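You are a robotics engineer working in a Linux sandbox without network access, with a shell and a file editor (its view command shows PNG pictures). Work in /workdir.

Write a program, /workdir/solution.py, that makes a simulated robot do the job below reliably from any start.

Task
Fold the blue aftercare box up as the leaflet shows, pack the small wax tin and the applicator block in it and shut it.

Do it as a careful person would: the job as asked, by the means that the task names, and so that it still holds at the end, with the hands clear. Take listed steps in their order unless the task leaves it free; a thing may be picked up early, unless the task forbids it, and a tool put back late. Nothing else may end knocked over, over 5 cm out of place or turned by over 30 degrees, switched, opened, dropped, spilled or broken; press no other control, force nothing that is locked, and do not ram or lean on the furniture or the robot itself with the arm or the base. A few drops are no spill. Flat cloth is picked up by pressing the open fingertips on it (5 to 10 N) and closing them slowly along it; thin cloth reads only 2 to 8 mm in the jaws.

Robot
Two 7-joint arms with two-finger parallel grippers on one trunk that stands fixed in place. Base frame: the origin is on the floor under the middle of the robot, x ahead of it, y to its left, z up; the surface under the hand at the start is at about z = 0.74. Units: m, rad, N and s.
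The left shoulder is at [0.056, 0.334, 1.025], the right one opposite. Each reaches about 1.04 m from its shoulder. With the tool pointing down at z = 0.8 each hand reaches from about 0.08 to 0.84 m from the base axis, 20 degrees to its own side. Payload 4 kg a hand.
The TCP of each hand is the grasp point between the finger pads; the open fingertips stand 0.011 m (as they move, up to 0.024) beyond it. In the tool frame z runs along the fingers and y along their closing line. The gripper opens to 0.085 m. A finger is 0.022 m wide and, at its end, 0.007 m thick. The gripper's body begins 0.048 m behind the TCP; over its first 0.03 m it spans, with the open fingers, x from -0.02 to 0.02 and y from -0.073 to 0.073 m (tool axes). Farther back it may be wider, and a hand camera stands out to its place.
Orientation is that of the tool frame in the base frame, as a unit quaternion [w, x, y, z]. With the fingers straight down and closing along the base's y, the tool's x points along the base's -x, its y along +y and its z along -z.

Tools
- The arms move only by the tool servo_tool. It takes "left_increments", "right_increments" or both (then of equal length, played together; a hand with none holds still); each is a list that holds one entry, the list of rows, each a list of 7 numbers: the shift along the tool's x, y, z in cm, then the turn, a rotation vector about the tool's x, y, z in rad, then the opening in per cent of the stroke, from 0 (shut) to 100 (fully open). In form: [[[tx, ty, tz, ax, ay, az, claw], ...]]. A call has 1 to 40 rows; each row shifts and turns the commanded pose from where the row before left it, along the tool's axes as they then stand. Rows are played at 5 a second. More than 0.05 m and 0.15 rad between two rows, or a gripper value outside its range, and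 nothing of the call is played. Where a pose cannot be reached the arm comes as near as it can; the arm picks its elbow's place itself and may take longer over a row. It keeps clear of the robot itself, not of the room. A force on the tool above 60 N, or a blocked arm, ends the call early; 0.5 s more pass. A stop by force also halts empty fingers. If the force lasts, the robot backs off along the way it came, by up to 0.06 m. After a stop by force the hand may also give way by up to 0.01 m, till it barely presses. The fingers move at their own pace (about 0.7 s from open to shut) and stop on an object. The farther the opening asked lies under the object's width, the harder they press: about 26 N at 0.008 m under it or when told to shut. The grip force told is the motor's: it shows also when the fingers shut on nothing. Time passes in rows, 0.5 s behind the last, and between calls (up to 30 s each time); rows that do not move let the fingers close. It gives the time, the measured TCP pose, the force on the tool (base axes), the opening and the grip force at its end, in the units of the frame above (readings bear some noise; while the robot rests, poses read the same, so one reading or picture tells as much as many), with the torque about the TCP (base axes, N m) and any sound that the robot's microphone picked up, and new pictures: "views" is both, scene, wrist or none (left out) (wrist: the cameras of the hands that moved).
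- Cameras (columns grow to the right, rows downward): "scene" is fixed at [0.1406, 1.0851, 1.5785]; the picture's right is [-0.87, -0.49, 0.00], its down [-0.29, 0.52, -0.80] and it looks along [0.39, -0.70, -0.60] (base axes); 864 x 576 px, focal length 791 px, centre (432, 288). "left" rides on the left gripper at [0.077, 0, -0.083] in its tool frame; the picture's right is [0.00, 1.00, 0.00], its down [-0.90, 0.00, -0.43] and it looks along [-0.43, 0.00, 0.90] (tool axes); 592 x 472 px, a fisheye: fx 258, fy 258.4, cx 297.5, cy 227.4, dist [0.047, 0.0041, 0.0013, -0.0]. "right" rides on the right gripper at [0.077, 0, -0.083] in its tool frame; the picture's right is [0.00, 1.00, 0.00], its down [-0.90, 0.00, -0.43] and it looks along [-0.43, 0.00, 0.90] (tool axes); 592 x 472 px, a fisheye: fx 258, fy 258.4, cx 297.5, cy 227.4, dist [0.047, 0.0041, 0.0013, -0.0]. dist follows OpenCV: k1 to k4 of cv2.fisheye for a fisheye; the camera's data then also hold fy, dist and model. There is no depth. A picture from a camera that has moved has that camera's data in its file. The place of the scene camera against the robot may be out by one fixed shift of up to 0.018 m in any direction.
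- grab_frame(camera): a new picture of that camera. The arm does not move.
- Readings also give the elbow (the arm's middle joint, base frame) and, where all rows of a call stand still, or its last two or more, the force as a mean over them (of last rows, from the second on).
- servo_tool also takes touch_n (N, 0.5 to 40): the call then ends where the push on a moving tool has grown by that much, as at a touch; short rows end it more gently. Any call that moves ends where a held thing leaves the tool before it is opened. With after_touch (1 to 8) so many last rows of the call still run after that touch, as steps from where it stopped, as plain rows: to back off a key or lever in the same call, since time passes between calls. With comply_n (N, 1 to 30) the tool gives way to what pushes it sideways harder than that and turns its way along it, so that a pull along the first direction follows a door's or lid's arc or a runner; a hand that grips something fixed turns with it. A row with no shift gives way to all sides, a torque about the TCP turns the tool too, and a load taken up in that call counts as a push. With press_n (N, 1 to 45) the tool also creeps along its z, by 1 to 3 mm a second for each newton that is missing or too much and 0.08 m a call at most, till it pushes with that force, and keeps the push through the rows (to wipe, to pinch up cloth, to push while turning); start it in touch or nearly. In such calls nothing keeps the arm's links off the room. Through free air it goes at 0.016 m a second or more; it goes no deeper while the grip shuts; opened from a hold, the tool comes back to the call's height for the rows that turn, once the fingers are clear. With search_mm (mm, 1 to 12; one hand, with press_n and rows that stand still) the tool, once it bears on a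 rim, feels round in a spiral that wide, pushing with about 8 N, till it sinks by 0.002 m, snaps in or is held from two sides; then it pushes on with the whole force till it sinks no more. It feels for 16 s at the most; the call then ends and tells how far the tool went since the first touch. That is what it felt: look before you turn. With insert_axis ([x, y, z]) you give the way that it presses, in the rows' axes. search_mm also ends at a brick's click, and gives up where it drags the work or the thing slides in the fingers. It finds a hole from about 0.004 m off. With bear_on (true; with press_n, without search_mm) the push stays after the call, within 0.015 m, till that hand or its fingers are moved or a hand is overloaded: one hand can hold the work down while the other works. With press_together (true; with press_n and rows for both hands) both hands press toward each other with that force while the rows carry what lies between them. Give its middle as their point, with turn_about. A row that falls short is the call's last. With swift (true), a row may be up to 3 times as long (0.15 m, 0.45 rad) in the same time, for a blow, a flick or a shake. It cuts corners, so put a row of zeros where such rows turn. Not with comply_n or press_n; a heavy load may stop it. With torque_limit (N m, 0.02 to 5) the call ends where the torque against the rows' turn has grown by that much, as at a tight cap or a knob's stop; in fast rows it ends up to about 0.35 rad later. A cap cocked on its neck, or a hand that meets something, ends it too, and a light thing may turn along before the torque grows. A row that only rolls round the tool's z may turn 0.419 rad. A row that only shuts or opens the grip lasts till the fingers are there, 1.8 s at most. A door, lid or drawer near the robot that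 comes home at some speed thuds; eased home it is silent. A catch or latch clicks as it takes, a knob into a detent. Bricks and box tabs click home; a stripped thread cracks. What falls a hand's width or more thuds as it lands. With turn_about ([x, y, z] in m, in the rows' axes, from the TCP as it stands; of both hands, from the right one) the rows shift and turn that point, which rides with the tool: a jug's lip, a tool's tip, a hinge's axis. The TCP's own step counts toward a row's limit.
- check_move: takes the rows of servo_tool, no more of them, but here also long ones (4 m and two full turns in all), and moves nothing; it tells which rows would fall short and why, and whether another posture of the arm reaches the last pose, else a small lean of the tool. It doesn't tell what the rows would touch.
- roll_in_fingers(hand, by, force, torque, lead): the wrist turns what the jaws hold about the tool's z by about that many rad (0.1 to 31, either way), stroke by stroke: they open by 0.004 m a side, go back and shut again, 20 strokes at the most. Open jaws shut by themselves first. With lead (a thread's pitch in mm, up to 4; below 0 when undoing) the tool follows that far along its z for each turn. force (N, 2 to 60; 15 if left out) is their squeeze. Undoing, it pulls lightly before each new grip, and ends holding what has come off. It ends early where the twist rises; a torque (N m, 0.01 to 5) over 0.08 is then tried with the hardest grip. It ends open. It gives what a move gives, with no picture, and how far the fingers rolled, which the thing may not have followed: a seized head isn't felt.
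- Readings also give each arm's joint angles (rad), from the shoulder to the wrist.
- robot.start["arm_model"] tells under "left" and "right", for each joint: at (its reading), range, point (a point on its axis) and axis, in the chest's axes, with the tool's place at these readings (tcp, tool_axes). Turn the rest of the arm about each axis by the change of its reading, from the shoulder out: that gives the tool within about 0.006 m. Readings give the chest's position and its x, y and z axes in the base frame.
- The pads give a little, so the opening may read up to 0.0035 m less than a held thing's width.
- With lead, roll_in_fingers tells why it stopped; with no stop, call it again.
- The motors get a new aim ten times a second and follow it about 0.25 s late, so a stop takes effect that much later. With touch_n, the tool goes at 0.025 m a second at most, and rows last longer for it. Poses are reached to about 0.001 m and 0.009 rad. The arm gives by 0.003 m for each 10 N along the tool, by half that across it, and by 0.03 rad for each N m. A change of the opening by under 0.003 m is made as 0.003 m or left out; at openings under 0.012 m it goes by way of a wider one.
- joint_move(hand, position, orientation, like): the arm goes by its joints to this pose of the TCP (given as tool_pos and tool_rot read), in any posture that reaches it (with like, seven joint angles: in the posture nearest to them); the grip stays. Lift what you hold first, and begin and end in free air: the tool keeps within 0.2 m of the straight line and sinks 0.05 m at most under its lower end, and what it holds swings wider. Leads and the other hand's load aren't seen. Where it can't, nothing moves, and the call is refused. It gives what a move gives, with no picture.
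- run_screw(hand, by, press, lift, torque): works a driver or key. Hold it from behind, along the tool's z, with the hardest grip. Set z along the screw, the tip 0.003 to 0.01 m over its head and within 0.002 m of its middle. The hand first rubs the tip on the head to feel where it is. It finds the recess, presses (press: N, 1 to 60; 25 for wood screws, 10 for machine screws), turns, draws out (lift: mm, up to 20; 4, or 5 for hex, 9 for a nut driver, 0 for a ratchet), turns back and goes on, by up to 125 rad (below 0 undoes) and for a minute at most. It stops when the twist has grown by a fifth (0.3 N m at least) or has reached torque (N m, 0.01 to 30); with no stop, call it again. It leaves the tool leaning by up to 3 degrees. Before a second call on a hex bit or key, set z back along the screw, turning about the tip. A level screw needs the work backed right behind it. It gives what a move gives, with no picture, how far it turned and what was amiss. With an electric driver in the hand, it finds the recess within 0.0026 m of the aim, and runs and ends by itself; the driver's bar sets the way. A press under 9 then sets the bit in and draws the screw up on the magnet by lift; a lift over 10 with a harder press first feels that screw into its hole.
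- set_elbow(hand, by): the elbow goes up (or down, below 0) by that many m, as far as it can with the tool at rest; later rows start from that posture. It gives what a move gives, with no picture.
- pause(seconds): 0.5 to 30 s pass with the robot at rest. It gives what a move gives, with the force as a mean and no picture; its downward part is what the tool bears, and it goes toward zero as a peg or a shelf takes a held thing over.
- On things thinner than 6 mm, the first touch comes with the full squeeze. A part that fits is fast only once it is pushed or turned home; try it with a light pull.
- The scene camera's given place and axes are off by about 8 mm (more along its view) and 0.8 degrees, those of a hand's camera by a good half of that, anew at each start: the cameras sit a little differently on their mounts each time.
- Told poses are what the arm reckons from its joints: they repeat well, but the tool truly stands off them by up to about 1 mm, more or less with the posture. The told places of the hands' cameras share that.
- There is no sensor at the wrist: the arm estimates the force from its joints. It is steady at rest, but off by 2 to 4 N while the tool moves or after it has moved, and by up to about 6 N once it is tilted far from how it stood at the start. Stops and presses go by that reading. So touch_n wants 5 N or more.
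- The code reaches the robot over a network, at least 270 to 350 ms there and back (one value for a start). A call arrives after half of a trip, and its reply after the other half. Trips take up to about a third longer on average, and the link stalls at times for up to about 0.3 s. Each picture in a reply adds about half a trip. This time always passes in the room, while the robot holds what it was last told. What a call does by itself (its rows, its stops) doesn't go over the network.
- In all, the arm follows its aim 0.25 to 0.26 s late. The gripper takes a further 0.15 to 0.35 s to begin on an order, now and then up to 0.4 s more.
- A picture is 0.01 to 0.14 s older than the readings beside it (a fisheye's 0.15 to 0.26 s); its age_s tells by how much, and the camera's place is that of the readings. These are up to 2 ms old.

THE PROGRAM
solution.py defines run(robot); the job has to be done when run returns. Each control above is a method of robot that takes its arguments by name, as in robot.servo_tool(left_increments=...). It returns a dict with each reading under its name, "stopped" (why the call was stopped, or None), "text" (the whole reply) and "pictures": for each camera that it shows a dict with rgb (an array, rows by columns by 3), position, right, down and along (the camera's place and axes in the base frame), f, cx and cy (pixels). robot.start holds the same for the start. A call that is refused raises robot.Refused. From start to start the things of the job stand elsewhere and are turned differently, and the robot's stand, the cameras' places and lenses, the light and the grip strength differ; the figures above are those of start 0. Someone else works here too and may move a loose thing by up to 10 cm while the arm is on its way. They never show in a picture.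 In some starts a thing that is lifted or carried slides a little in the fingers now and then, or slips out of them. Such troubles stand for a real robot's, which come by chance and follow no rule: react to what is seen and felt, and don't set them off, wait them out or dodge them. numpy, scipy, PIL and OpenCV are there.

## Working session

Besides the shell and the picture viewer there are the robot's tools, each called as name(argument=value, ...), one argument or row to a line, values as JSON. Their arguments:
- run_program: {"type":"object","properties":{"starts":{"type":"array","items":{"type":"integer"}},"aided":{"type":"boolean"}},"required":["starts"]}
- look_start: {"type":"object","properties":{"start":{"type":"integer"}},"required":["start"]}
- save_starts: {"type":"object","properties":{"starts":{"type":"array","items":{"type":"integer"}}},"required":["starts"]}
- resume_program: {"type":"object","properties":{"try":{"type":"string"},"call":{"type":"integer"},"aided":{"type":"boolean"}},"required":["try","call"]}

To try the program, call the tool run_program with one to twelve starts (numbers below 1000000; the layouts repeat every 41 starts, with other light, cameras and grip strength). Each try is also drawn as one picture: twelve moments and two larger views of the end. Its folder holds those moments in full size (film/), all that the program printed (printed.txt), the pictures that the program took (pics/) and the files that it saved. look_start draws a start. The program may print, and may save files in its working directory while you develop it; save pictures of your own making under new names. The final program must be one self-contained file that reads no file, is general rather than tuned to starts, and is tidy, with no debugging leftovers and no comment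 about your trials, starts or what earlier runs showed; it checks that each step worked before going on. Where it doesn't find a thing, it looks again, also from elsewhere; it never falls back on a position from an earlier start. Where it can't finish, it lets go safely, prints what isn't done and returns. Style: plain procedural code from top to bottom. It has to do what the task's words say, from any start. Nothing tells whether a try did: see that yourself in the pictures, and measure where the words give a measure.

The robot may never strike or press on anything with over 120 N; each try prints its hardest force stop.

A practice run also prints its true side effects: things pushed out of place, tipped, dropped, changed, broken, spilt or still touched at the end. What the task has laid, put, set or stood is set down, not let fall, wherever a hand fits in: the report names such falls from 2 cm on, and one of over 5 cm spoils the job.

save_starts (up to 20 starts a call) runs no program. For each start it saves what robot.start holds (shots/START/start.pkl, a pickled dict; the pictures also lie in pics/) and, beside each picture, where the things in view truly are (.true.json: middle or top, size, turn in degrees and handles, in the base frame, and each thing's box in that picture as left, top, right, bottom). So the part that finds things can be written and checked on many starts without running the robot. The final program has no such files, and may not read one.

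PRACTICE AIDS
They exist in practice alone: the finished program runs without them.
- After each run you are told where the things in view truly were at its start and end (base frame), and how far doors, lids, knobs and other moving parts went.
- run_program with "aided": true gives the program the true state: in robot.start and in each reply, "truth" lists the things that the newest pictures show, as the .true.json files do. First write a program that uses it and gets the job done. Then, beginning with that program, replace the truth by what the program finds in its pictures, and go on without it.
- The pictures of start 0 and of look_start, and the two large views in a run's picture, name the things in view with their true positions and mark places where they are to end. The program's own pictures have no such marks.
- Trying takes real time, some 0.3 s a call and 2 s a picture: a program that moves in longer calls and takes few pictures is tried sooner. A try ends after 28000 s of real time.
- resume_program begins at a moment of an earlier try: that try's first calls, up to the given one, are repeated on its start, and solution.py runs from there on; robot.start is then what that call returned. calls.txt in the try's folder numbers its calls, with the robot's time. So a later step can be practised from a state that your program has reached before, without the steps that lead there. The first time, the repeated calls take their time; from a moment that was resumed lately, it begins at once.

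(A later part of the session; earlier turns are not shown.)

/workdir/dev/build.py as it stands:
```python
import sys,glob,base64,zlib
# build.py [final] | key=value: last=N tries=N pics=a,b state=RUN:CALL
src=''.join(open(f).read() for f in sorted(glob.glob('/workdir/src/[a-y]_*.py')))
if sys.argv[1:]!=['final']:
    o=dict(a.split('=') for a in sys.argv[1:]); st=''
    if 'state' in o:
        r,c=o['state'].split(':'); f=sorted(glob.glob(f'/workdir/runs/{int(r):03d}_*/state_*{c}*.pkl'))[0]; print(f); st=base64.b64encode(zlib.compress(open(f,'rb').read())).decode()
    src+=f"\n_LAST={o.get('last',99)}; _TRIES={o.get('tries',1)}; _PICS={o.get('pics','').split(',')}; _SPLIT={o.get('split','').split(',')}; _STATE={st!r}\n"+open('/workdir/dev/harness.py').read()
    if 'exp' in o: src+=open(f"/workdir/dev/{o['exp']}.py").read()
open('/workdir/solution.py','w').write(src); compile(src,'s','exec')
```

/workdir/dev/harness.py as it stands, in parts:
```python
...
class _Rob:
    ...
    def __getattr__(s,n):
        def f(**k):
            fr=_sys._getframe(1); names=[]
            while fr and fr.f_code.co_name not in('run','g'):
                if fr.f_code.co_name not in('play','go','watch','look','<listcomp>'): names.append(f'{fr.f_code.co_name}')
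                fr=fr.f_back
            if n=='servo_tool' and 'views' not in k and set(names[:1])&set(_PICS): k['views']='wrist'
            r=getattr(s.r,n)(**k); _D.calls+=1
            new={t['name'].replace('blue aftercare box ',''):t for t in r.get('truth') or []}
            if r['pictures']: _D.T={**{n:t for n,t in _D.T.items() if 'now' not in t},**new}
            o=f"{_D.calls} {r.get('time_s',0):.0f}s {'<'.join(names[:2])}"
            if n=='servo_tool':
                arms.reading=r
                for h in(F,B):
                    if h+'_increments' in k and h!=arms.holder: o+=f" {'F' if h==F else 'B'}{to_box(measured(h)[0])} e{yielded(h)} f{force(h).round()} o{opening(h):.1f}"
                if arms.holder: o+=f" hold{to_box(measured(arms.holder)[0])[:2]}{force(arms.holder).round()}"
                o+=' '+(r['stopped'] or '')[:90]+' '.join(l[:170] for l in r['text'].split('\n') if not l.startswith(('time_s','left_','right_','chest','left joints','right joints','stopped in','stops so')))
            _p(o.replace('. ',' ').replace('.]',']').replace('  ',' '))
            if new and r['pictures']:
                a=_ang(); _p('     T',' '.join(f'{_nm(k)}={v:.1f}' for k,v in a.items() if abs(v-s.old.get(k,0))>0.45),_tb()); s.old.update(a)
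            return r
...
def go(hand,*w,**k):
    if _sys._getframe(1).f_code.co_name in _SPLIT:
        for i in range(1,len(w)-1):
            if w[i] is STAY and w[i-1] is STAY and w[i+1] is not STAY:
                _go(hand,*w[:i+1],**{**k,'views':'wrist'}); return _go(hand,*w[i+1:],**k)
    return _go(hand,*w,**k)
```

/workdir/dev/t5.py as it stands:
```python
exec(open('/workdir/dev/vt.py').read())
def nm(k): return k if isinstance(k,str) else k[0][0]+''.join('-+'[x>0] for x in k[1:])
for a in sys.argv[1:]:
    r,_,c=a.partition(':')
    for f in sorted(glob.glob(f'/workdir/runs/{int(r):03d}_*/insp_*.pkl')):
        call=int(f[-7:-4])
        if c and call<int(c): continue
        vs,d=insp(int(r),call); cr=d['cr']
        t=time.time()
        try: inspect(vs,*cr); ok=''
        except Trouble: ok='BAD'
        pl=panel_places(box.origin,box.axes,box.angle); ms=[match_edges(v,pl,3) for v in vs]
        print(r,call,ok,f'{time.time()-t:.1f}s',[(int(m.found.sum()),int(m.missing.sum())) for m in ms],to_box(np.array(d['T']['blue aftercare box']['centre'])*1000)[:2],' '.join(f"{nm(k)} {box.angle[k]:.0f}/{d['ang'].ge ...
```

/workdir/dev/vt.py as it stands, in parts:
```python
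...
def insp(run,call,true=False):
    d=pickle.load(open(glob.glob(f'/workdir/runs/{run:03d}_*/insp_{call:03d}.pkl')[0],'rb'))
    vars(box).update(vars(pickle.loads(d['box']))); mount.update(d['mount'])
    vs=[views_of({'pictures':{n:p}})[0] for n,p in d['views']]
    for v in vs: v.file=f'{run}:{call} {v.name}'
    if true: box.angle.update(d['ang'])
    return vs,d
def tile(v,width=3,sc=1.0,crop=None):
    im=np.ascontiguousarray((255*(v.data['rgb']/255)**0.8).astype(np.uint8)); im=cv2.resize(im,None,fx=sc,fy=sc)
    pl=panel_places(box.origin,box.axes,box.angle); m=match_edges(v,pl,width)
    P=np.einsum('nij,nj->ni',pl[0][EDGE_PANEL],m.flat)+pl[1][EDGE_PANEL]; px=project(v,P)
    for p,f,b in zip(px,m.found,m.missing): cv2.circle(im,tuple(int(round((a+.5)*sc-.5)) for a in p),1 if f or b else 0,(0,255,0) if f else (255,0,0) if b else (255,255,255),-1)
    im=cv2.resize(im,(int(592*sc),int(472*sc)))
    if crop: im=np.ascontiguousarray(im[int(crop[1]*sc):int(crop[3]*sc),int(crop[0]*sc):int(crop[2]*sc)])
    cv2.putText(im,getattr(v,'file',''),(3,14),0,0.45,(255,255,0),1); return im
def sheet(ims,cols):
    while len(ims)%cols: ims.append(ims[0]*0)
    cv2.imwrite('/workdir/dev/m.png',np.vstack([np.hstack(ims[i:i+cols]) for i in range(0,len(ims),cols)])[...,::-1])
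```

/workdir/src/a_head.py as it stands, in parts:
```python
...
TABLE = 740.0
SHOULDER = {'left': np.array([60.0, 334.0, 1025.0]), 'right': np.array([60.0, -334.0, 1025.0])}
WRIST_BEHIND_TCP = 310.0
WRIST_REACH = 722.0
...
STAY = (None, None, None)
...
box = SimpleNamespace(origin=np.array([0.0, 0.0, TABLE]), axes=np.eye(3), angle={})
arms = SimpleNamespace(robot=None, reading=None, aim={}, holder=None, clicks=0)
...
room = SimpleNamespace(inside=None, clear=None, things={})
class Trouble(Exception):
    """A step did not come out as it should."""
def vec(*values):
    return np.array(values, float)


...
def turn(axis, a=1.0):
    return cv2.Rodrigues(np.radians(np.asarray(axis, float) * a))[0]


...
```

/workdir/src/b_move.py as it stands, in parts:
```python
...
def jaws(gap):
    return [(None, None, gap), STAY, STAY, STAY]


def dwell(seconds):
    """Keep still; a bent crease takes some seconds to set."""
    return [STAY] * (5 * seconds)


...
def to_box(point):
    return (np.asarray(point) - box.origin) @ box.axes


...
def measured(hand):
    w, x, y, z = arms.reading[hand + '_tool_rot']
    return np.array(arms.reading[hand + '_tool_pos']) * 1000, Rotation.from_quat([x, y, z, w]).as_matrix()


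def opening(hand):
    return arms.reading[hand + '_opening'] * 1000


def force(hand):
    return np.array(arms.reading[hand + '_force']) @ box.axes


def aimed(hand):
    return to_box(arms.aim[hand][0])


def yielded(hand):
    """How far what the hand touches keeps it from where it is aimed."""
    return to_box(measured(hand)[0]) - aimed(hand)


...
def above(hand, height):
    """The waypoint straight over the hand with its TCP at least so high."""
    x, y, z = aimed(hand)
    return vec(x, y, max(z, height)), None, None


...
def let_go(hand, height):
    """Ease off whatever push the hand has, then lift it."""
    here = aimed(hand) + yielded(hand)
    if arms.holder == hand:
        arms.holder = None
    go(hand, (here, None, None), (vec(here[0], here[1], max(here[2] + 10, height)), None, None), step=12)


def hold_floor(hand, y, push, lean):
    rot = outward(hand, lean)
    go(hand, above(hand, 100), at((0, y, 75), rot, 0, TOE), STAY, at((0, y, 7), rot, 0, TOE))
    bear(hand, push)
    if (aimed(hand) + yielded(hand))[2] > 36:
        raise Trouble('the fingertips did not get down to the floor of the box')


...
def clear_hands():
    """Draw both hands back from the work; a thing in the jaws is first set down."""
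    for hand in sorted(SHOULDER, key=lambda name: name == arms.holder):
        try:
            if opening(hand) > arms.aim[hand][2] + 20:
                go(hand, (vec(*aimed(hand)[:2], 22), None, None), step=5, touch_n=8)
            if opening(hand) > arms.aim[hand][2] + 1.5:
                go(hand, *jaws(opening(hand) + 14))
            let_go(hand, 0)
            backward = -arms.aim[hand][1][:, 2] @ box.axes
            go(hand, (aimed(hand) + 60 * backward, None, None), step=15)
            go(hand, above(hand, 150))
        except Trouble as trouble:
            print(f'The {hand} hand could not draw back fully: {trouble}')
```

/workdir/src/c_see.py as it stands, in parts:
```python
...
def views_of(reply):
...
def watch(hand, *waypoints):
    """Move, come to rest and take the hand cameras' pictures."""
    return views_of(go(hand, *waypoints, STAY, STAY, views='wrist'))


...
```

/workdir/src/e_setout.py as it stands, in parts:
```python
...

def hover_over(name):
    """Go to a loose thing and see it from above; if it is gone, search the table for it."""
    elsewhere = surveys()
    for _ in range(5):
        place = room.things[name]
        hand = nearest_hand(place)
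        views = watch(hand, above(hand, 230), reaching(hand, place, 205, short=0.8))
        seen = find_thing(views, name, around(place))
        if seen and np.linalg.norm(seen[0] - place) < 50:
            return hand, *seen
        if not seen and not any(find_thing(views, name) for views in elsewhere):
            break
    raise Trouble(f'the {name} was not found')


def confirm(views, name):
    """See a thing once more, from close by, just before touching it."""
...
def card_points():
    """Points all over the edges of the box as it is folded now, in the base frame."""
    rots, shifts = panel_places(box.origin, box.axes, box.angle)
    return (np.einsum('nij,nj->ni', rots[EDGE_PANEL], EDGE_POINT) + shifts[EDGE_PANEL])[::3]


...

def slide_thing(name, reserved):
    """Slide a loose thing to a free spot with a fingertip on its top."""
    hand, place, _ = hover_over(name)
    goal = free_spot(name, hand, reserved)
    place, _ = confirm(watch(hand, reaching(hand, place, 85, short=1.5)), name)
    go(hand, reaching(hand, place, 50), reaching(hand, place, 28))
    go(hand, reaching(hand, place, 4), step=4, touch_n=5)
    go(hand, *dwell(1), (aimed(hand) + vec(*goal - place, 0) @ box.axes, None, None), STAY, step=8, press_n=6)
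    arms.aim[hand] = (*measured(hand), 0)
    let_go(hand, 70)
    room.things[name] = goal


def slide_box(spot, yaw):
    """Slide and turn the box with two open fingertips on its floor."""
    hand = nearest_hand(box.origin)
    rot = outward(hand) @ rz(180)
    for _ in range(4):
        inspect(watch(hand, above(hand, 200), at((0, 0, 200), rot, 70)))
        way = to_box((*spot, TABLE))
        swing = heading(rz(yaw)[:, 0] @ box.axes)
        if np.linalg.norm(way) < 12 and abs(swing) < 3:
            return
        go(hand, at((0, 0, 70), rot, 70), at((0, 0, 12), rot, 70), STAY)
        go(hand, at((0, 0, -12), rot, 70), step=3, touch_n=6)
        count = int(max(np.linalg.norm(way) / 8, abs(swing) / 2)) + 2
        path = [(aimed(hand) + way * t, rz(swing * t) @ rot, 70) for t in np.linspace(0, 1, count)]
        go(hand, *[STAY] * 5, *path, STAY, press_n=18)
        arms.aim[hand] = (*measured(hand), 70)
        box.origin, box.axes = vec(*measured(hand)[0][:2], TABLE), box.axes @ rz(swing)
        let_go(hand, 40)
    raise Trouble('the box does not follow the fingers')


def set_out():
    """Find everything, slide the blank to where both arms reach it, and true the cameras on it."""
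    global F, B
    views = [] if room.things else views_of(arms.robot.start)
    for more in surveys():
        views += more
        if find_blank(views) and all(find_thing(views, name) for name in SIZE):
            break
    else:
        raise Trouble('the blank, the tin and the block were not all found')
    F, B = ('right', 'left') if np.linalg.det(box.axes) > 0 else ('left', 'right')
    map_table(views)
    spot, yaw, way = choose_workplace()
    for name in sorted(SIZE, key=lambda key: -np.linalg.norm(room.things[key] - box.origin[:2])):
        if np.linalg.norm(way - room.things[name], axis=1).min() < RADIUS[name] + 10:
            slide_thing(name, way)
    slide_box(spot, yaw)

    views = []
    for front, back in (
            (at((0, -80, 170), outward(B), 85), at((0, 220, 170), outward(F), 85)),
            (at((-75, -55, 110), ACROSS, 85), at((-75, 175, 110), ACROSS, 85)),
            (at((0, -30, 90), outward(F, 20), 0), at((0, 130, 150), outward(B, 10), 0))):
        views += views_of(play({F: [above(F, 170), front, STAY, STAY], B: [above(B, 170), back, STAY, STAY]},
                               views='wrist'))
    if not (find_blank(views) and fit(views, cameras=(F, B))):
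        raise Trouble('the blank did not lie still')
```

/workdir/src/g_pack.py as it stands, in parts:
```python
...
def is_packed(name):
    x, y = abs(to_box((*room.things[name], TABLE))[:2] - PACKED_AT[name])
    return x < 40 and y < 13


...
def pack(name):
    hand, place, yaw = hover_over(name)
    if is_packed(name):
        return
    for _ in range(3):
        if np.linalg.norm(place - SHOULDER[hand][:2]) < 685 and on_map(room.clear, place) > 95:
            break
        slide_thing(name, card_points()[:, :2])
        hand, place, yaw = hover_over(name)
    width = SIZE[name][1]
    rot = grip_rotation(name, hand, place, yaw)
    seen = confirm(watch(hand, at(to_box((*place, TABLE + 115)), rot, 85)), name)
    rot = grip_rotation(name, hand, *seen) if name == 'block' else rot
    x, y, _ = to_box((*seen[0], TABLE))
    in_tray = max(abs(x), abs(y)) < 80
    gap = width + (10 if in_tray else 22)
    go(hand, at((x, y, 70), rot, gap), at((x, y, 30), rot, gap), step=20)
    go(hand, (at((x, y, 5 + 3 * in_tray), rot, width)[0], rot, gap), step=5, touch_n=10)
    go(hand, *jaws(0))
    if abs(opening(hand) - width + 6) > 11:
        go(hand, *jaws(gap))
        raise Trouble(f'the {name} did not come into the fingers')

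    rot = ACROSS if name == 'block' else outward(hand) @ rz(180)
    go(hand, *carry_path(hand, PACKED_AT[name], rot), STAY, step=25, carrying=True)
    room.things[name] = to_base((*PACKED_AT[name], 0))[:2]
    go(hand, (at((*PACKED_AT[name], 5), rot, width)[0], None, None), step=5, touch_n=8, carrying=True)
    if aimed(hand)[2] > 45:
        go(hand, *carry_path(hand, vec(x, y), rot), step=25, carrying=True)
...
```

```bash
cd /workdir; dev/l | grep -v -E "hold_floor|clear_hands|overlook|let_go|stand_aside" | sed 's/<[a-z_]*//'
```

```text
/workdir/runs/065_start3
== pack_block at call 151 [550.4 135.5] -4.9
153 598s hover_over F[236.2 -327.3 232.3] e[0.4 1.4 0.9] f[0 -1 -1] o0.0 
 T front=89.5 top=84.2 inner=95.0 back=25.7 lid=15.3 flap=51.0 w-=99.7 e-+=92.3 s+=89.0 w+=96.4 box[-1.4 -0.7 1. ] -1.1d t0
 SEE block [807.5 -207.5] (array([2.5, -1.5]), 1, 0.749, 0)
155 601s hover_over F[242.5 -329.5 232.8] e[0.1 1.5 1.5] f[-2 0 0] o0.0 
 T s-=89.0 box[-1.4 -0.7 1. ] -1.1d t0
 SEE block [805. -208.] (array([0., -2.]), 1, 0.749, 0)
156 603s slide_thing F[249.9 -327.7 113 ] e[-0.3 1.4 1.7] f[-1 0 0] o0.0 
 T box[-1.4 -0.7 1. ] -1.1d t0
 SEE block [803.5 -204.5] (array([-1.5, 1.5]), 1, 0.749, 0)
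157 605s slide_thing F[279.4 -316 55.9] e[0.3 1.8 1.6] f[-1 -1 0] o0.0 
158 606s slide_thing F[279 -316.3 45.1] e[-0.1 1.5 14.8] f[-1 0 1] o0.0 TOUCH 5
159 611s slide_thing F[199.7 -338.8 40.5] e[22.2 5.8 -4.6] f[7 2 16] o0.0 
162 617s hover_over F[148.2 -353.9 216.7] e[-3.7 -1.2 -14.7] f[0 1 0] o0.0 
 T box[-1.4 -0.7 1. ] -1.1d t0
 SEE block [732.5 -221.5] (array([2.5, 0.5]), 0, 0.749, 0)
163 620s pack F[204.6 -343 108.2] e[-7.2 -2.7 -17.8] f[0 1 1] o84.7 
 T box[-1.4 -0.7 1. ] -1.1d t0
 SEE block [731.7 -220.1] (array([1.7, 1.9]), -1, 0.749, 0)
164 622s pack F[200.6 -341.8 27.2] e[-10.2 -2.9 -17.3] f[-1 0 1] o72.1 
165 625s pack F[202.5 -339.9 16.9] e[-8.3 -1 -7 ] f[-2 0 2] o69.7 TOUCH 5
166 627s pack F[205.8 -337.3 24.3] e[3.3 2.6 7.4] f[0 1 10] o33.7 
167 633s pack F[0 40.6 100.1] e[0 0.6 -2.4] f[0 0 0] o33.3 
168 638s pack F[0.2 40.4 27 ] e[0.2 0.4 3.1] f[0 0 1] o33.3 TOUCH 16
169 641s pack F[-0.5 39.9 100.2] e[-0.8 -0.6 0.2] f[-1 1 0] o58.1 
== TROUBLE right hand out of reach, approached as far as the arm can: row 3 (row 3: joint 4 at its end (1 is at the shoulder); short by 0.037 m and 0.0 rad)
```

```bash
cd /workdir && python3 - <<'E'
p='src/b_move.py'; s=open(p).read()
s=s.replace('''    """The waypoint straight over the hand with its TCP at least so high."""
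    x, y, z = aimed(hand)
    return vec(x, y, max(z, height)), None, None
''','''    """The waypoint with the TCP at least so high: straight up, or as near to that as the arm reaches."""
    place, rot, _ = arms.aim[hand]
    place = vec(*place[:2], max(place[2], TABLE + height))
    arm = place - WRIST_BEHIND_TCP * rot[:, 2] - SHOULDER[hand]
    share = np.sqrt(max(0, (WRIST_REACH - 5) ** 2 - arm[2] ** 2)) / np.linalg.norm(arm[:2])
    return to_box(place - vec(*arm[:2], 0) * max(0, 1 - share)), None, None
''')
s=s.replace('''def hold_floor(''','''def drag(hand, path, push):
    """Follow a path with the fingertips pressed on what they touch, then lift them off."""
    go(hand, *dwell(1), *path, STAY, step=8, press_n=push)
    go(hand, (aimed(hand) + yielded(hand) * (1, 1, 0) + (0, 0, 20), None, None),
       (aimed(hand) + (0, 0, 75), None, None), STAY, step=15)
    arms.aim[hand] = (*measured(hand), arms.aim[hand][2])


def hold_floor(''')
open(p,'w').write(s)
p='src/e_setout.py'; s=open(p).read()
s=s.replace('''    go(hand, *dwell(1), (aimed(hand) + vec(*goal - place, 0) @ box.axes, None, None), STAY, step=8, press_n=6)
    arms.aim[hand] = (*measured(hand), 0)
    let_go(hand, 70)
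''','''    drag(hand, [(aimed(hand) + vec(*goal - place, 0) @ box.axes * (1 + 15 / (1 + np.linalg.norm(goal - place))), None, None)], 5)
''')
s=s.replace('''        go(hand, *[STAY] * 5, *path, STAY, press_n=18)
        arms.aim[hand] = (*measured(hand), 70)
''','''        drag(hand, path, 18)
''').replace('''        let_go(hand, 40)
    raise Trouble('the box does not follow''','''    raise Trouble('the box does not follow''')
open(p,'w').write(s)
p='src/c_see.py'; s=open(p).read()
s=s.replace('''    """Move, come to rest and take the hand cameras' pictures."""
    return views_of(go(hand, *waypoints, STAY, STAY, views='wrist'))
''','''    """Move, come to rest in free air and take pictures; a drift of the hand's aim is taken up there."""
    views = views_of(go(hand, *waypoints, STAY, STAY, views='wrist'))
    (place, rot, gap), (true_place, true_rot) = arms.aim[hand], measured(hand)
    share = 1.0 if np.linalg.norm(true_place - place) > 3 else 0.5
    drift = Rotation.from_matrix(true_rot @ rot.T).as_rotvec(degrees=True)
    arms.aim[hand] = place + (true_place - place) * share, turn(drift, share) @ rot, gap
    return views
''')
open(p,'w').write(s)
p='src/g_pack.py'; s=open(p).read()
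s=s.replace('''    go(hand, *jaws(0))
    if abs(opening(hand) - width + 6) > 11:
''','''    go(hand, *jaws(width - 12))
    if not holds(hand) or opening(hand) > width + 5:
''')
s=s.replace('''    hover_over(name)
    if not is_packed(name):''','''    confirm(watch(hand, above(hand, 130), (None, None, 85)), name)
    if not is_packed(name):''')
s=s.replace('''        slide_thing(name, card_points()[:, :2])''','''        slide_thing(hand, name, card_points()[:, :2])''')
open(p,'w').write(s)
p='src/e_setout.py'; s=open(p).read()
s=s.replace("def slide_thing(name, reserved):","def slide_thing(hand, name, reserved):").replace("    hand, place, _ = hover_over(name)\n    goal","    place = room.things[name]\n    goal")
s=s.replace("slide_thing(name, way)","slide_thing(hover_over(name)[0], name, way)")
open(p,'w').write(s)
p='src/b_move.py'; s=open(p).read()
s=s.replace('''def force(hand)''','''def holds(hand):
    return arms.reading[hand + '_finger_force'] > 4 and opening(hand) > 1.5


def force(hand)''')
s=s.replace("if opening(hand) > arms.aim[hand][2] + 20:","if holds(hand) and opening(hand) > 30 and arms.aim[hand][2] > 30:")
s=s.replace("if opening(hand) > arms.aim[hand][2] + 1.5:\n                go(hand, *jaws(opening(hand) + 14))","if holds(hand):\n                go(hand, *jaws(opening(hand) + 22))")
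open(p,'w').write(s)
p='dev/harness.py'; s=open(p).read()
s=s.replace('o{opening(h):.1f}"','o{opening(h):.1f}/{r[h+\'_finger_force\']:.0f}"')
open(p,'w').write(s)
E
python3 dev/build.py state=64:pack_block pics=shut
```

```text
/workdir/runs/064_start3/state_151_pack_block.pkl
```

resume_program(
  try="064_start3",
  call=151,
  aided=true,
)

```text
start 3: the program ran to its end; ended at 674 s after 29 calls; force stops 0; side effects: care box lid is still touched; picture: runs/066_start3/film.png
truly, at the start (base frame, m): blue aftercare box middle [0.661, 0.158, 0.741], turned 5.0 degrees; small wax tin middle [0.602, -0.151, 0.749], turned 171.0 degrees; blue aftercare box inside top [0.661, 0.16, 0.743], turned 5.0 degrees; applicator block middle [0.805, -0.206, 0.749], turned -46.0 degrees; blue aftercare box left back ear middle [0.549, 0.255, 0.741], turned to 0.0 degrees (shut 90.0, open 0.0); blue aftercare box left side middle [0.559, 0.149, 0.741], turned to -0.0 degrees (shut 90.0, open 0.0); blue aftercare box left lid wing middle [0.55, 0.361, 0.741], turned to 0.0 degrees (shut 90.0, open 0.0); blue aftercare box back wall middle [0.651, 0.265, 0.741], turned to -0.0 degrees (shut 90.0, open 0.0); blue aftercare box left front ear middle [0.569, 0.042, 0.741], turned to -0.0 degrees (shut 90.0, open 0.0); blue aftercare box lid middle [0.642, 0.366, 0.741], turned to 0.0 degrees (shut 90.0, open 0.0); blue aftercare box front wall middle [0.67, 0.051, 0.741], turned to -0.0 degrees (shut 90.0, open 0.0); blue aftercare box inner wall middle [0.676, -0.006, 0.741], turned to 0.0 degrees (shut 90.0, open 0.0); blue aftercare box right back ear middle [0.753, 0.273, 0.741], turned to 0.0 degrees (shut 90.0, open 0.0); blue aftercare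 box wall top middle [0.673, 0.022, 0.741], turned to -0.0 degrees (shut 90.0, open 0.0); blue aftercare box right side middle [0.762, 0.167, 0.741], turned to -0.0 degrees (shut 90.0, open 0.0); blue aftercare box lid flap middle [0.633, 0.463, 0.741], turned to 0.0 degrees (shut 90.0, open 0.0)
truly, at the end (base frame, m): blue aftercare box middle [0.549, 0.127, 0.741], turned -5.0 degrees; small wax tin middle [0.548, 0.096, 0.752], turned -129.0 degrees; blue aftercare box inside top [0.549, 0.129, 0.743], turned -5.0 degrees; applicator block middle [0.553, 0.168, 0.752], turned -4.0 degrees; blue aftercare box lid middle [0.554, 0.199, 0.861], turned to 41.9 degrees (shut 90.0, open 0.0); blue aftercare box right lid wing middle [0.622, 0.174, 0.857], turned to 96.4 degrees (shut 90.0, open 0.0); blue aftercare box left lid wing middle [0.484, 0.185, 0.857], turned to 99.7 degrees (shut 90.0, open 0.0); blue aftercare box lid flap middle [0.551, 0.151, 0.938], turned to 50.8 degrees (shut 90.0, open 0.0); blue aftercare box back wall middle [0.556, 0.218, 0.766], turned to 69.3 degrees (shut 90.0, open 0.0); blue aftercare box right back ear middle [0.603, 0.2, 0.767], turned to 92.0 degrees (shut 90.0, open 0.0); blue aftercare box left back ear middle [0.507, 0.208, 0.767], turned to 92.2 degrees (shut 90.0, open 0.0); blue aftercare box right side middle [0.625, 0.121, 0.767], turned to 89.0 degrees (shut 90.0, open 0.0); blue aftercare box left side middle [0.472, 0.134, 0.767], turned to 89.0 degrees (shut 90.0, open 0.0); blue aftercare box wall top middle [0.542, 0.049, 0.793], turned to 84.1 degrees (shut 90.0, open 0.0); blue aftercare box inner wall middle [0.542, 0.053, 0.768], turned to 95.1 degrees (shut 90.0, open 0.0); blue aftercare box front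 wall middle [0.542, 0.046, 0.767], turned to 89.5 degrees (shut 90.0, open 0.0)
truly, parts that move: blue aftercare box left back ear turns from 90 (shut) to 0 (open) degrees: 0 at the start, 0 to 92.3 on the way, 92.2 at the end; blue aftercare box left side turns from 90 (shut) to 0 (open) degrees: -0 at the start, -0 to 89 on the way, 89 at the end; blue aftercare box left lid wing turns from 90 (shut) to 0 (open) degrees: 0 at the start, 0 to 99.7 on the way, 99.7 at the end; blue aftercare box back wall turns from 90 (shut) to 0 (open) degrees: -0 at the start, -0 to 90.5 on the way, 69.3 at the end; blue aftercare box left front ear turns from 90 (shut) to 0 (open) degrees: -0 at the start, -0 to 89.6 on the way, 89.6 at the end; blue aftercare box lid turns from 90 (shut) to 0 (open) degrees: 0 at the start, 0 to 60.2 on the way, 41.9 at the end; blue aftercare box front wall turns from 90 (shut) to 0 (open) degrees: -0 at the start, -0 to 89.5 on the way, 89.5 at the end; blue aftercare box inner wall turns from 90 (shut) to 0 (open) degrees: 0 at the start, 0 to 95.1 on the way, 95.1 at the end
Trying to shut the lid: the box does not look as it should
Not done: shut the lid
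```

```bash
cd /workdir; dev/l | grep -v -E "hold_floor|clear_hands|overlook|let_go|stand_aside| T box" | sed 's/<[a-z_]*//'
```

```text
/workdir/runs/066_start3
== pack_block at call 151 [550.4 135.5] -4.9
153 598s hover_over F[236.2 -327.3 232.3] e[0.4 1.4 0.9] f[0 -1 -1] o0.0/34 
 T front=89.5 top=84.2 inner=95.0 back=25.7 lid=15.3 flap=51.0 w-=99.7 e-+=92.3 s+=89.0 w+=96.4 box[-1.4 -0.7 1. ] -1.1d t0
 SEE block [807.4 -207.1] (array([2.4, -1.1]), 0, 0.749, 0)
154 600s slide_thing F[251.3 -327.5 112.2] e[0 0.8 0.9] f[-1 0 0] o0.0/34 
 SEE block [803.6 -203.9] (array([-1.4, 2.1]), 1, 0.749, 0)
155 602s slide_thing F[278.9 -316.8 54.8] e[-0.3 0.4 0.5] f[0 -1 0] o0.0/33 
156 604s slide_thing F[279 -317.1 44.7] e[-0.1 0.1 14.4] f[-2 0 1] o0.0/32 TOUCH 5
157 609s drag F[182.8 -343.8 40.5] e[19.6 6.2 -4.2] f[7 2 16] o0.0/32 
158 611s drag F[173.2 -346.5 99.3] e[10 3.5 -20.4] f[-1 -1 0] o0.0/34 
160 614s hover_over F[151.3 -351.5 231.9] e[-0.6 1.2 0.5] f[-2 1 0] o0.0/34 
 SEE block [735.4 -221.2] (array([2.4, -0.2]), -1, 0.749, 0)
161 618s pack F[214.8 -340.2 126.2] e[0.1 -0.5 0.2] f[-1 0 -1] o84.7/0 
 SEE block [734. -219.3] (array([1. , 1.7]), -1, 0.749, 0)
162 620s pack F[212.8 -338.9 44.9] e[-0.3 -0.9 0.4] f[0 0 1] o72.1/0 
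163 622s pack F[213.1 -338.4 23.4] e[-0.1 -0.5 -0.5] f[-1 0 1] o72.1/0 
164 624s pack F[213.2 -338.2 25.2] e[0.1 -0.3 1.3] f[0 0 3] o40.5/8 
165 630s pack F[-0.3 40.1 100.8] e[-0.3 0.1 -1.7] f[0 0 0] o40.5/8 
166 634s pack F[-0.1 39.5 28.1] e[-0.1 -0.5 4.2] f[-2 -2 8] o40.8/9 
167 638s pack F[-2.1 36.8 99.5] e[0.1 -0.5 -0.5] f[0 1 0] o58.1/0 
168 640s pack F[-6.4 32.6 129 ] e[-0.5 -0.1 -1 ] f[-1 1 0] o84.7/0 
 T s-=89.0 e+-=89.6 e++=92.0 box[-1.4 -0.7 1. ] -1.1d t0
 SEE block [553.8 173.8] (array([-0.2, -1.2]), -1, 0.752, 0)
== shut at call 168 [550.4 135.5] -4.9
169 645s look_at_box F[0.2 -112.6 164.8] e[0.2 0 0.1] f[0 1 1] o70.0/0 B[-68.4 149 238 ] e[1.6 -1 -3 ] f[-1 0 2] o85.3/0 
 T e--=89.6 box[-1.4 -0.7 1. ] -1.1d t0
 SEE box[0.1 -0.2 1. ] -0.9d t0 back 25/-99 lid 15/15
170 649s shut F[0.3 -104 47.7] e[0.3 0.2 -1.1] f[-1 1 0] o70.0/0 
171 653s shut B[0.7 345 51.9] e[0.7 -1.1 -2.7] f[1 -1 3] o85.3/0 
172 660s shut B[1 56.5 71.8] e[1 -0.8 -2.7] f[0 0 3] o85.3/0 
 T back=90.5 lid=60.2 box[-0.8 -1.3 1. ] 0.1d t0
173 663s shut F[0.7 -153.7 169.1] e[0.7 -0.2 0.3] f[0 2 0] o0.0/30 
174 0s shut
 SEE box[-0.7 -2.3 1. ] 0.1d t0 lid 63/60 flap 42/51
== TROUBLE the box does not look as it should
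```

```bash
cd /workdir && python3 dev/t5.py 66; python3 - <<'E'
exec(open('/workdir/dev/vt.py').read())
sheet([tile(v,sc=1.0,crop=(40,0,550,360)) for c in (169,174) for v in insp(66,c,True)[0]],2)
E
```

```text
66 169  2.1s [(125, 43), (217, 2)] [ 0.1 -0.2] back 25/-99 lid 15/15
66 174 BAD 2.3s [(113, 42), (37, 38)] [-0.7 -2.3] lid 63/60 flap 42/51
```

View /workdir/dev/m.png

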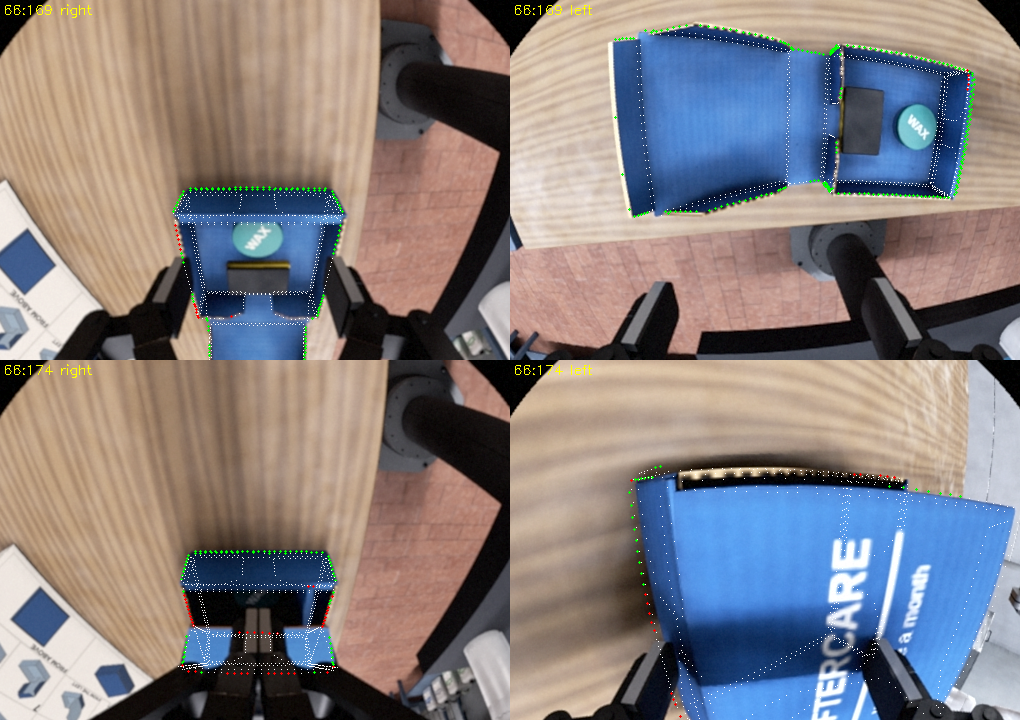

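```bash
cd /workdir && wc -l src/* && cat src/a_head.py src/b_move.py
```

```text
  133 src/a_head.py
  226 src/b_move.py
  167 src/c_see.py
  173 src/d_room.py
  138 src/e_setout.py
  284 src/f_fold.py
  158 src/g_pack.py
 1279 total
"""Fold the blue aftercare box as the leaflet shows, pack the tin and the block, and shut it.

Lengths are in mm and angles in degrees. Moves are written in the box frame: its origin is on
the table under the middle of the box floor, y points to the lid, x away from the robot, z up.
The hand at the box's front end is F, the one at its lid end is B.
"""
import re
from types import SimpleNamespace

import cv2
import numpy as np
from scipy.spatial import cKDTree
from scipy.spatial.transform import Rotation

TABLE = 740.0
SHOULDER = {'left': np.array([60.0, 334.0, 1025.0]), 'right': np.array([60.0, -334.0, 1025.0])}
WRIST_BEHIND_TCP = 310.0
WRIST_REACH = 722.0
DOWN = np.diag([-1.0, 1.0, -1.0])
STAY = (None, None, None)
SIDES = (-1, 1)
TRIES = 4

F, B = 'right', 'left'
box = SimpleNamespace(origin=np.array([0.0, 0.0, TABLE]), axes=np.eye(3), angle={})
arms = SimpleNamespace(robot=None, reading=None, aim={}, holder=None, clicks=0)
mount = {'left': np.zeros(6), 'right': np.zeros(6), 'scene': np.zeros(6)}
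room = SimpleNamespace(inside=None, clear=None, things={})


class Trouble(Exception):
    """A step did not come out as it should."""


def vec(*values):
    return np.array(values, float)


def cos(a):
    return np.cos(np.radians(a))


def sin(a):
    return np.sin(np.radians(a))


def turn(axis, a=1.0):
    return cv2.Rodrigues(np.radians(np.asarray(axis, float) * a))[0]


def rx(a):
    return turn((1, 0, 0), a)


def ry(a):
    return turn((0, 1, 0), a)


def rz(a):
    return turn((0, 0, 1), a)


def heading(v):
    return np.degrees(np.arctan2(v[1], v[0]))


def wrap(a, period=360):
    return (a + period / 2) % period - period / 2


# ---------------------------------------------------------------- the card

def card_panels():
    """Each panel of the flat blank: parent, a point on its crease, crease axis, outline."""
    def strip(y0, w0, y1, w1):
        return [(-w0, y0), (w0, y0), (w1, y1), (-w1, y1)]

    panels = {'floor': (None, (0, 0), (1, 0), strip(-81.6, 76.5, 81.6, 76.5))}
    for name, parent, y0, w0, y1, w1 in (
            ('front', 'floor', -81.6, 77.5, -132.5, 77.5), ('top', 'front', -132.5, 74, -139.3, 74),
            ('inner', 'top', -139.3, 74, -189.5, 71), ('back', 'floor', 81.7, 75, 132.7, 75),
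            ('lid', 'back', 132.7, 72, 285.6, 72), ('flap', 'lid', 285.6, 67, 327.5, 56)):
        panels[name] = (parent, (0, y0), (np.sign(y0), 0), strip(y0, w0, y1, w1))
    for s in SIDES:
        side = [(76.5, -78.2), (76.5, 78.2), (127.5, 78.2), (127.5, -78.2)]
        wing = [(72, 279), (72, 136), (91, 146), (105, 163), (115, 188), (115, 261)]
        panels['side', s] = ('floor', (s * 76.5, 0), (0, -s), [(s * x, y) for x, y in side])
        panels['wing', s] = ('lid', (s * 72, 0), (0, -s), [(s * x, y) for x, y in wing])
        for e, tip in ((-1, 138.5), (1, 137)):
            ear = [(79, 78.2), (125.5, 78.2), (125.5, 118), (115, tip), (79, tip)]
            panels['ear', s, e] = (('side', s), (0, e * 78.2), (e, 0), [(s * x, e * y) for x, y in ear])
    return panels


def card_edges():
    """Points along all panel borders: panel number, place, outward normal, and if it is a cut."""
    rows = []
    for number, (name, (_, _, _, outline)) in enumerate(PANELS.items()):
        corners = np.array(outline, float)
        creases = [p for key, p in PANELS.items() if p[0] == name or key == name != 'floor']
        for a, b in zip(corners, np.roll(corners, -1, 0)):
            length = np.linalg.norm(b - a)
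            out = vec(b[1] - a[1], a[0] - b[0]) / length
            out *= np.sign(out @ (a - corners.mean(0)))
            cut = not any(abs(out @ axis) < 0.01 and abs(out @ (a - point)) < 2
                          for _, point, axis, _ in creases)
            count = int(length / 6)
            rows += [(number, *(a + (b - a) * (i + 1) / (count + 1)), 1.5, *out, 0, cut)
                     for i in range(count)]
    rows = np.array(rows)
    return rows[:, 0].astype(int), rows[:, 1:4], rows[:, 4:7], rows[:, 7] > 0


PANELS = card_panels()
EDGE_PANEL, EDGE_POINT, EDGE_OUT, EDGE_CUT = card_edges()


def panel_places(origin, axes, angle):
    """The turn and shift that take each panel from the flat blank to the base frame."""
    places = {None: (axes, origin)}
    for name, (parent, point, axis, _) in PANELS.items():
        rot, shift = places[parent]
        pivot = vec(*point, 1.5)
        fold = turn((*axis, 0), angle.get(name, 0))
        places[name] = (rot @ fold, shift + rot @ (pivot - fold @ pivot))
    return np.array([places[n][0] for n in PANELS]), np.array([places[n][1] for n in PANELS])


def on_lid(back, lid, x, along, off):
    """The point that lies so far along the lid from its crease and so far off its inner side."""
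    return vec(x, 81.7, 1.5) + rx(back) @ (vec(0, 51, 0) + rx(lid) @ vec(0, along, off))


# ---------------------------------------------------------------- moving

ACROSS = rz(180) @ DOWN  # jaws close along the box's y, camera on the far side
TOE = (11, 0, 0)  # the edge of the shut fingertips on the camera's side
HEEL = (-11, 0, 0)


def end_of(hand):
    return -1 if hand == F else 1


def outward(hand, lean=0, tilt=0):
    """Jaws close along the box's x; the camera and the lean are toward the hand's own end."""
    return rx(-end_of(hand) * lean) @ ry(tilt) @ rz(-end_of(hand) * 90) @ DOWN


def tip_length(gap):
    """How far the fingertips stand beyond the TCP at this opening."""
    return 24 - 54.8 * (0.993 - np.sqrt(1 - (0.12 + gap / 159) ** 2))


def at(point, rot, gap, spot=(0, 0, 0)):
    """The pose that puts this spot of the fingertips on the point."""
    return vec(*point) - rot @ (vec(*spot) + (0, 0, tip_length(gap))), rot, gap


def jaws(gap):
    return [(None, None, gap), STAY, STAY, STAY]


def dwell(seconds):
    """Keep still; a bent crease takes some seconds to set."""
    return [STAY] * (5 * seconds)


def to_base(point):
    return box.origin + np.asarray(point) @ box.axes.T


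def to_box(point):
    return (np.asarray(point) - box.origin) @ box.axes


def mirror():
    return np.diag([1, np.sign(np.linalg.det(box.axes)), 1])


def measured(hand):
    w, x, y, z = arms.reading[hand + '_tool_rot']
    return np.array(arms.reading[hand + '_tool_pos']) * 1000, Rotation.from_quat([x, y, z, w]).as_matrix()


def opening(hand):
    return arms.reading[hand + '_opening'] * 1000


def holds(hand):
    return arms.reading[hand + '_finger_force'] > 4 and opening(hand) > 1.5


def force(hand):
    return np.array(arms.reading[hand + '_force']) @ box.axes


def aimed(hand):
    return to_box(arms.aim[hand][0])


def yielded(hand):
    """How far what the hand touches keeps it from where it is aimed."""
    return to_box(measured(hand)[0]) - aimed(hand)


def lean_and_spin(hand, rot):
    """Split an orientation into its lean and its spin, within the range of the hand's last joint."""
    axis = np.cross((0, 0, -1), rot[:, 2])
    size = np.linalg.norm(axis) + 1e-12
    lean = axis / size * np.degrees(np.arctan2(size, -rot[2, 2]))
    middle = 145 if hand == 'left' else -145
    return lean, middle + wrap(heading((turn(-lean) @ rot @ DOWN)[:, 0]) - middle)


def trace(hand, waypoints, step):
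    """Cut a path into poses of the base frame, one for each row."""
    place, rot, gap = arms.aim[hand]
    lean, spin = lean_and_spin(hand, rot)
    poses = []
    for point, rot, new_gap in waypoints:
        new_place = place if point is None else to_base(point)
        new_lean, new_spin = (lean, spin) if rot is None else lean_and_spin(hand, box.axes @ rot @ mirror())
        gap = gap if new_gap is None else new_gap
        swing = np.linalg.norm(new_lean - lean) + abs(new_spin - spin)
        count = int(max(np.linalg.norm(new_place - place) / step, swing / 8.3)) + 1
        for t in np.linspace(0, 1, count + 1)[1:]:
            between = turn(lean + (new_lean - lean) * t) @ rz(spin + (new_spin - spin) * t) @ DOWN
            poses.append((place + (new_place - place) * t, between, gap))
        place, lean, spin = new_place, new_lean, new_spin
    return poses


def rows_for(hand, poses):
    rows = []
    for pose in poses:
        place, rot, _ = arms.aim[hand]
        swing = Rotation.from_matrix(rot.T @ pose[1]).as_rotvec()
        rows.append(vec(*rot.T @ (pose[0] - place) / 10, *swing, min(100, pose[2] / 0.85)).tolist())
        arms.aim[hand] = pose
    return rows


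def play(paths, step=35, carrying=False, **options):
    """Move the hands along their paths together; a hand that holds the box down keeps its push."""
    if arms.holder:
        paths = {arms.holder: [STAY], **paths}
    poses = {hand: trace(hand, path, step) for hand, path in paths.items()}
    count = max(map(len, poses.values()))
    poses = {hand: part + part[-1:] * (count - len(part)) for hand, part in poses.items()}
    done = 0
    while done < count:
        rows = {hand + '_increments': [rows_for(hand, part[done:done + 40])] for hand, part in poses.items()}
        try:
            arms.reading = arms.robot.servo_tool(**rows, **options)
            text = arms.reading['text']
            arms.clicks += sum(line.count('click') for line in text.splitlines() if line.startswith('heard'))
            stopped = arms.reading['stopped'] or ''.join(re.findall('.*out of reach.*', text))
        except arms.robot.Refused as refusal:
            stopped = f'a move was refused: {refusal}'
        if not stopped:
            done += 40
            continue
        row = re.search(r'row (\d+)', stopped)
        done = min(count, done + (int(row[1]) if row else 1))
        for hand, part in poses.items():
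            arms.aim[hand] = (*measured(hand), part[done - 1][2])
        if 'as was asked' in stopped:
            return arms.reading
        if carrying or 'left the tool' not in stopped:
            raise Trouble(stopped)
        rest = {hand: [(to_box(p), box.axes.T @ r @ mirror(), gap) for p, r, gap in part[done - 1:]]
                for hand, part in poses.items()}
        return play(rest, step, **options)
    return arms.reading


def go(hand, *waypoints, **options):
    return play({hand: waypoints}, **options)


def above(hand, height):
    """The waypoint with the TCP at least so high: straight up, or as near to that as the arm reaches."""
    place, rot, _ = arms.aim[hand]
    place = vec(*place[:2], max(place[2], TABLE + height))
    arm = place - WRIST_BEHIND_TCP * rot[:, 2] - SHOULDER[hand]
    share = np.sqrt(max(0, (WRIST_REACH - 5) ** 2 - arm[2] ** 2)) / np.linalg.norm(arm[:2])
    return to_box(place - vec(*arm[:2], 0) * max(0, 1 - share)), None, None


def bear(hand, push):
    """Press down with about this force, by aiming under what the fingertips nearly touch."""
    arm = (measured(hand)[0] - SHOULDER[hand])[:2]
    length = np.linalg.norm(arm)
    sag = vec(*(-0.33 * arm / length), -1) @ box.axes
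    softness = 0.25 + 1.3e-6 * length ** 2
    push = min(push, 25 / softness)
    unloaded = force(hand)
    go(hand, (aimed(hand) - (0, 0, 4), None, None),
       (aimed(hand) - (0, 0, 4) + 0.8 * push * softness * sag, None, None), STAY, step=4)
    felt = force(hand) - unloaded
    depth = vec(felt[0], felt[1], 0) / 1.45 + (push - felt[2]) * softness * sag - yielded(hand)
    depth *= min(1, 27 / np.linalg.norm(depth))
    go(hand, (aimed(hand) + yielded(hand) + depth, None, None), STAY, step=4)
    arms.holder = hand
    if force(hand)[2] - unloaded[2] < 0.5 * push:
        raise Trouble('the fingertips found nothing to press on')


def let_go(hand, height):
    """Ease off whatever push the hand has, then lift it."""
    here = aimed(hand) + yielded(hand)
    if arms.holder == hand:
        arms.holder = None
    go(hand, (here, None, None), (vec(here[0], here[1], max(here[2] + 10, height)), None, None), step=12)


def drag(hand, path, push):
    """Follow a path with the fingertips pressed on what they touch, then lift them off."""
    go(hand, *dwell(1), *path, STAY, step=8, press_n=push)
    go(hand, (aimed(hand) + yielded(hand) * (1, 1, 0) + (0, 0, 20), None, None),
       (aimed(hand) + (0, 0, 75), None, None), STAY, step=15)
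    arms.aim[hand] = (*measured(hand), arms.aim[hand][2])


def hold_floor(hand, y, push, lean):
    rot = outward(hand, lean)
    go(hand, above(hand, 100), at((0, y, 75), rot, 0, TOE), STAY, at((0, y, 7), rot, 0, TOE))
    bear(hand, push)
    if (aimed(hand) + yielded(hand))[2] > 36:
        raise Trouble('the fingertips did not get down to the floor of the box')


def base_pose(x, y, height, spin, gap):
    """An upright pose over a place of the base frame."""
    return at(to_box((x, y, TABLE + height)), box.axes.T @ rz(spin) @ DOWN @ mirror(), gap)


def stand_aside(hand):
    spin = lean_and_spin(hand, arms.aim[hand][1])[1]
    go(hand, above(hand, 260), base_pose(330, 1.35 * SHOULDER[hand][1], 260, spin, 60), step=45)


def clear_hands():
    """Draw both hands back from the work; a thing in the jaws is first set down."""
    for hand in sorted(SHOULDER, key=lambda name: name == arms.holder):
        try:
            if holds(hand) and opening(hand) > 30 and arms.aim[hand][2] > 30:
                go(hand, (vec(*aimed(hand)[:2], 22), None, None), step=5, touch_n=8)
            if holds(hand):
                go(hand, *jaws(opening(hand) + 22))
            let_go(hand, 0)
            backward = -arms.aim[hand][1][:, 2] @ box.axes
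            go(hand, (aimed(hand) + 60 * backward, None, None), step=15)
            go(hand, above(hand, 150))
        except Trouble as trouble:
            print(f'The {hand} hand could not draw back fully: {trouble}')
```

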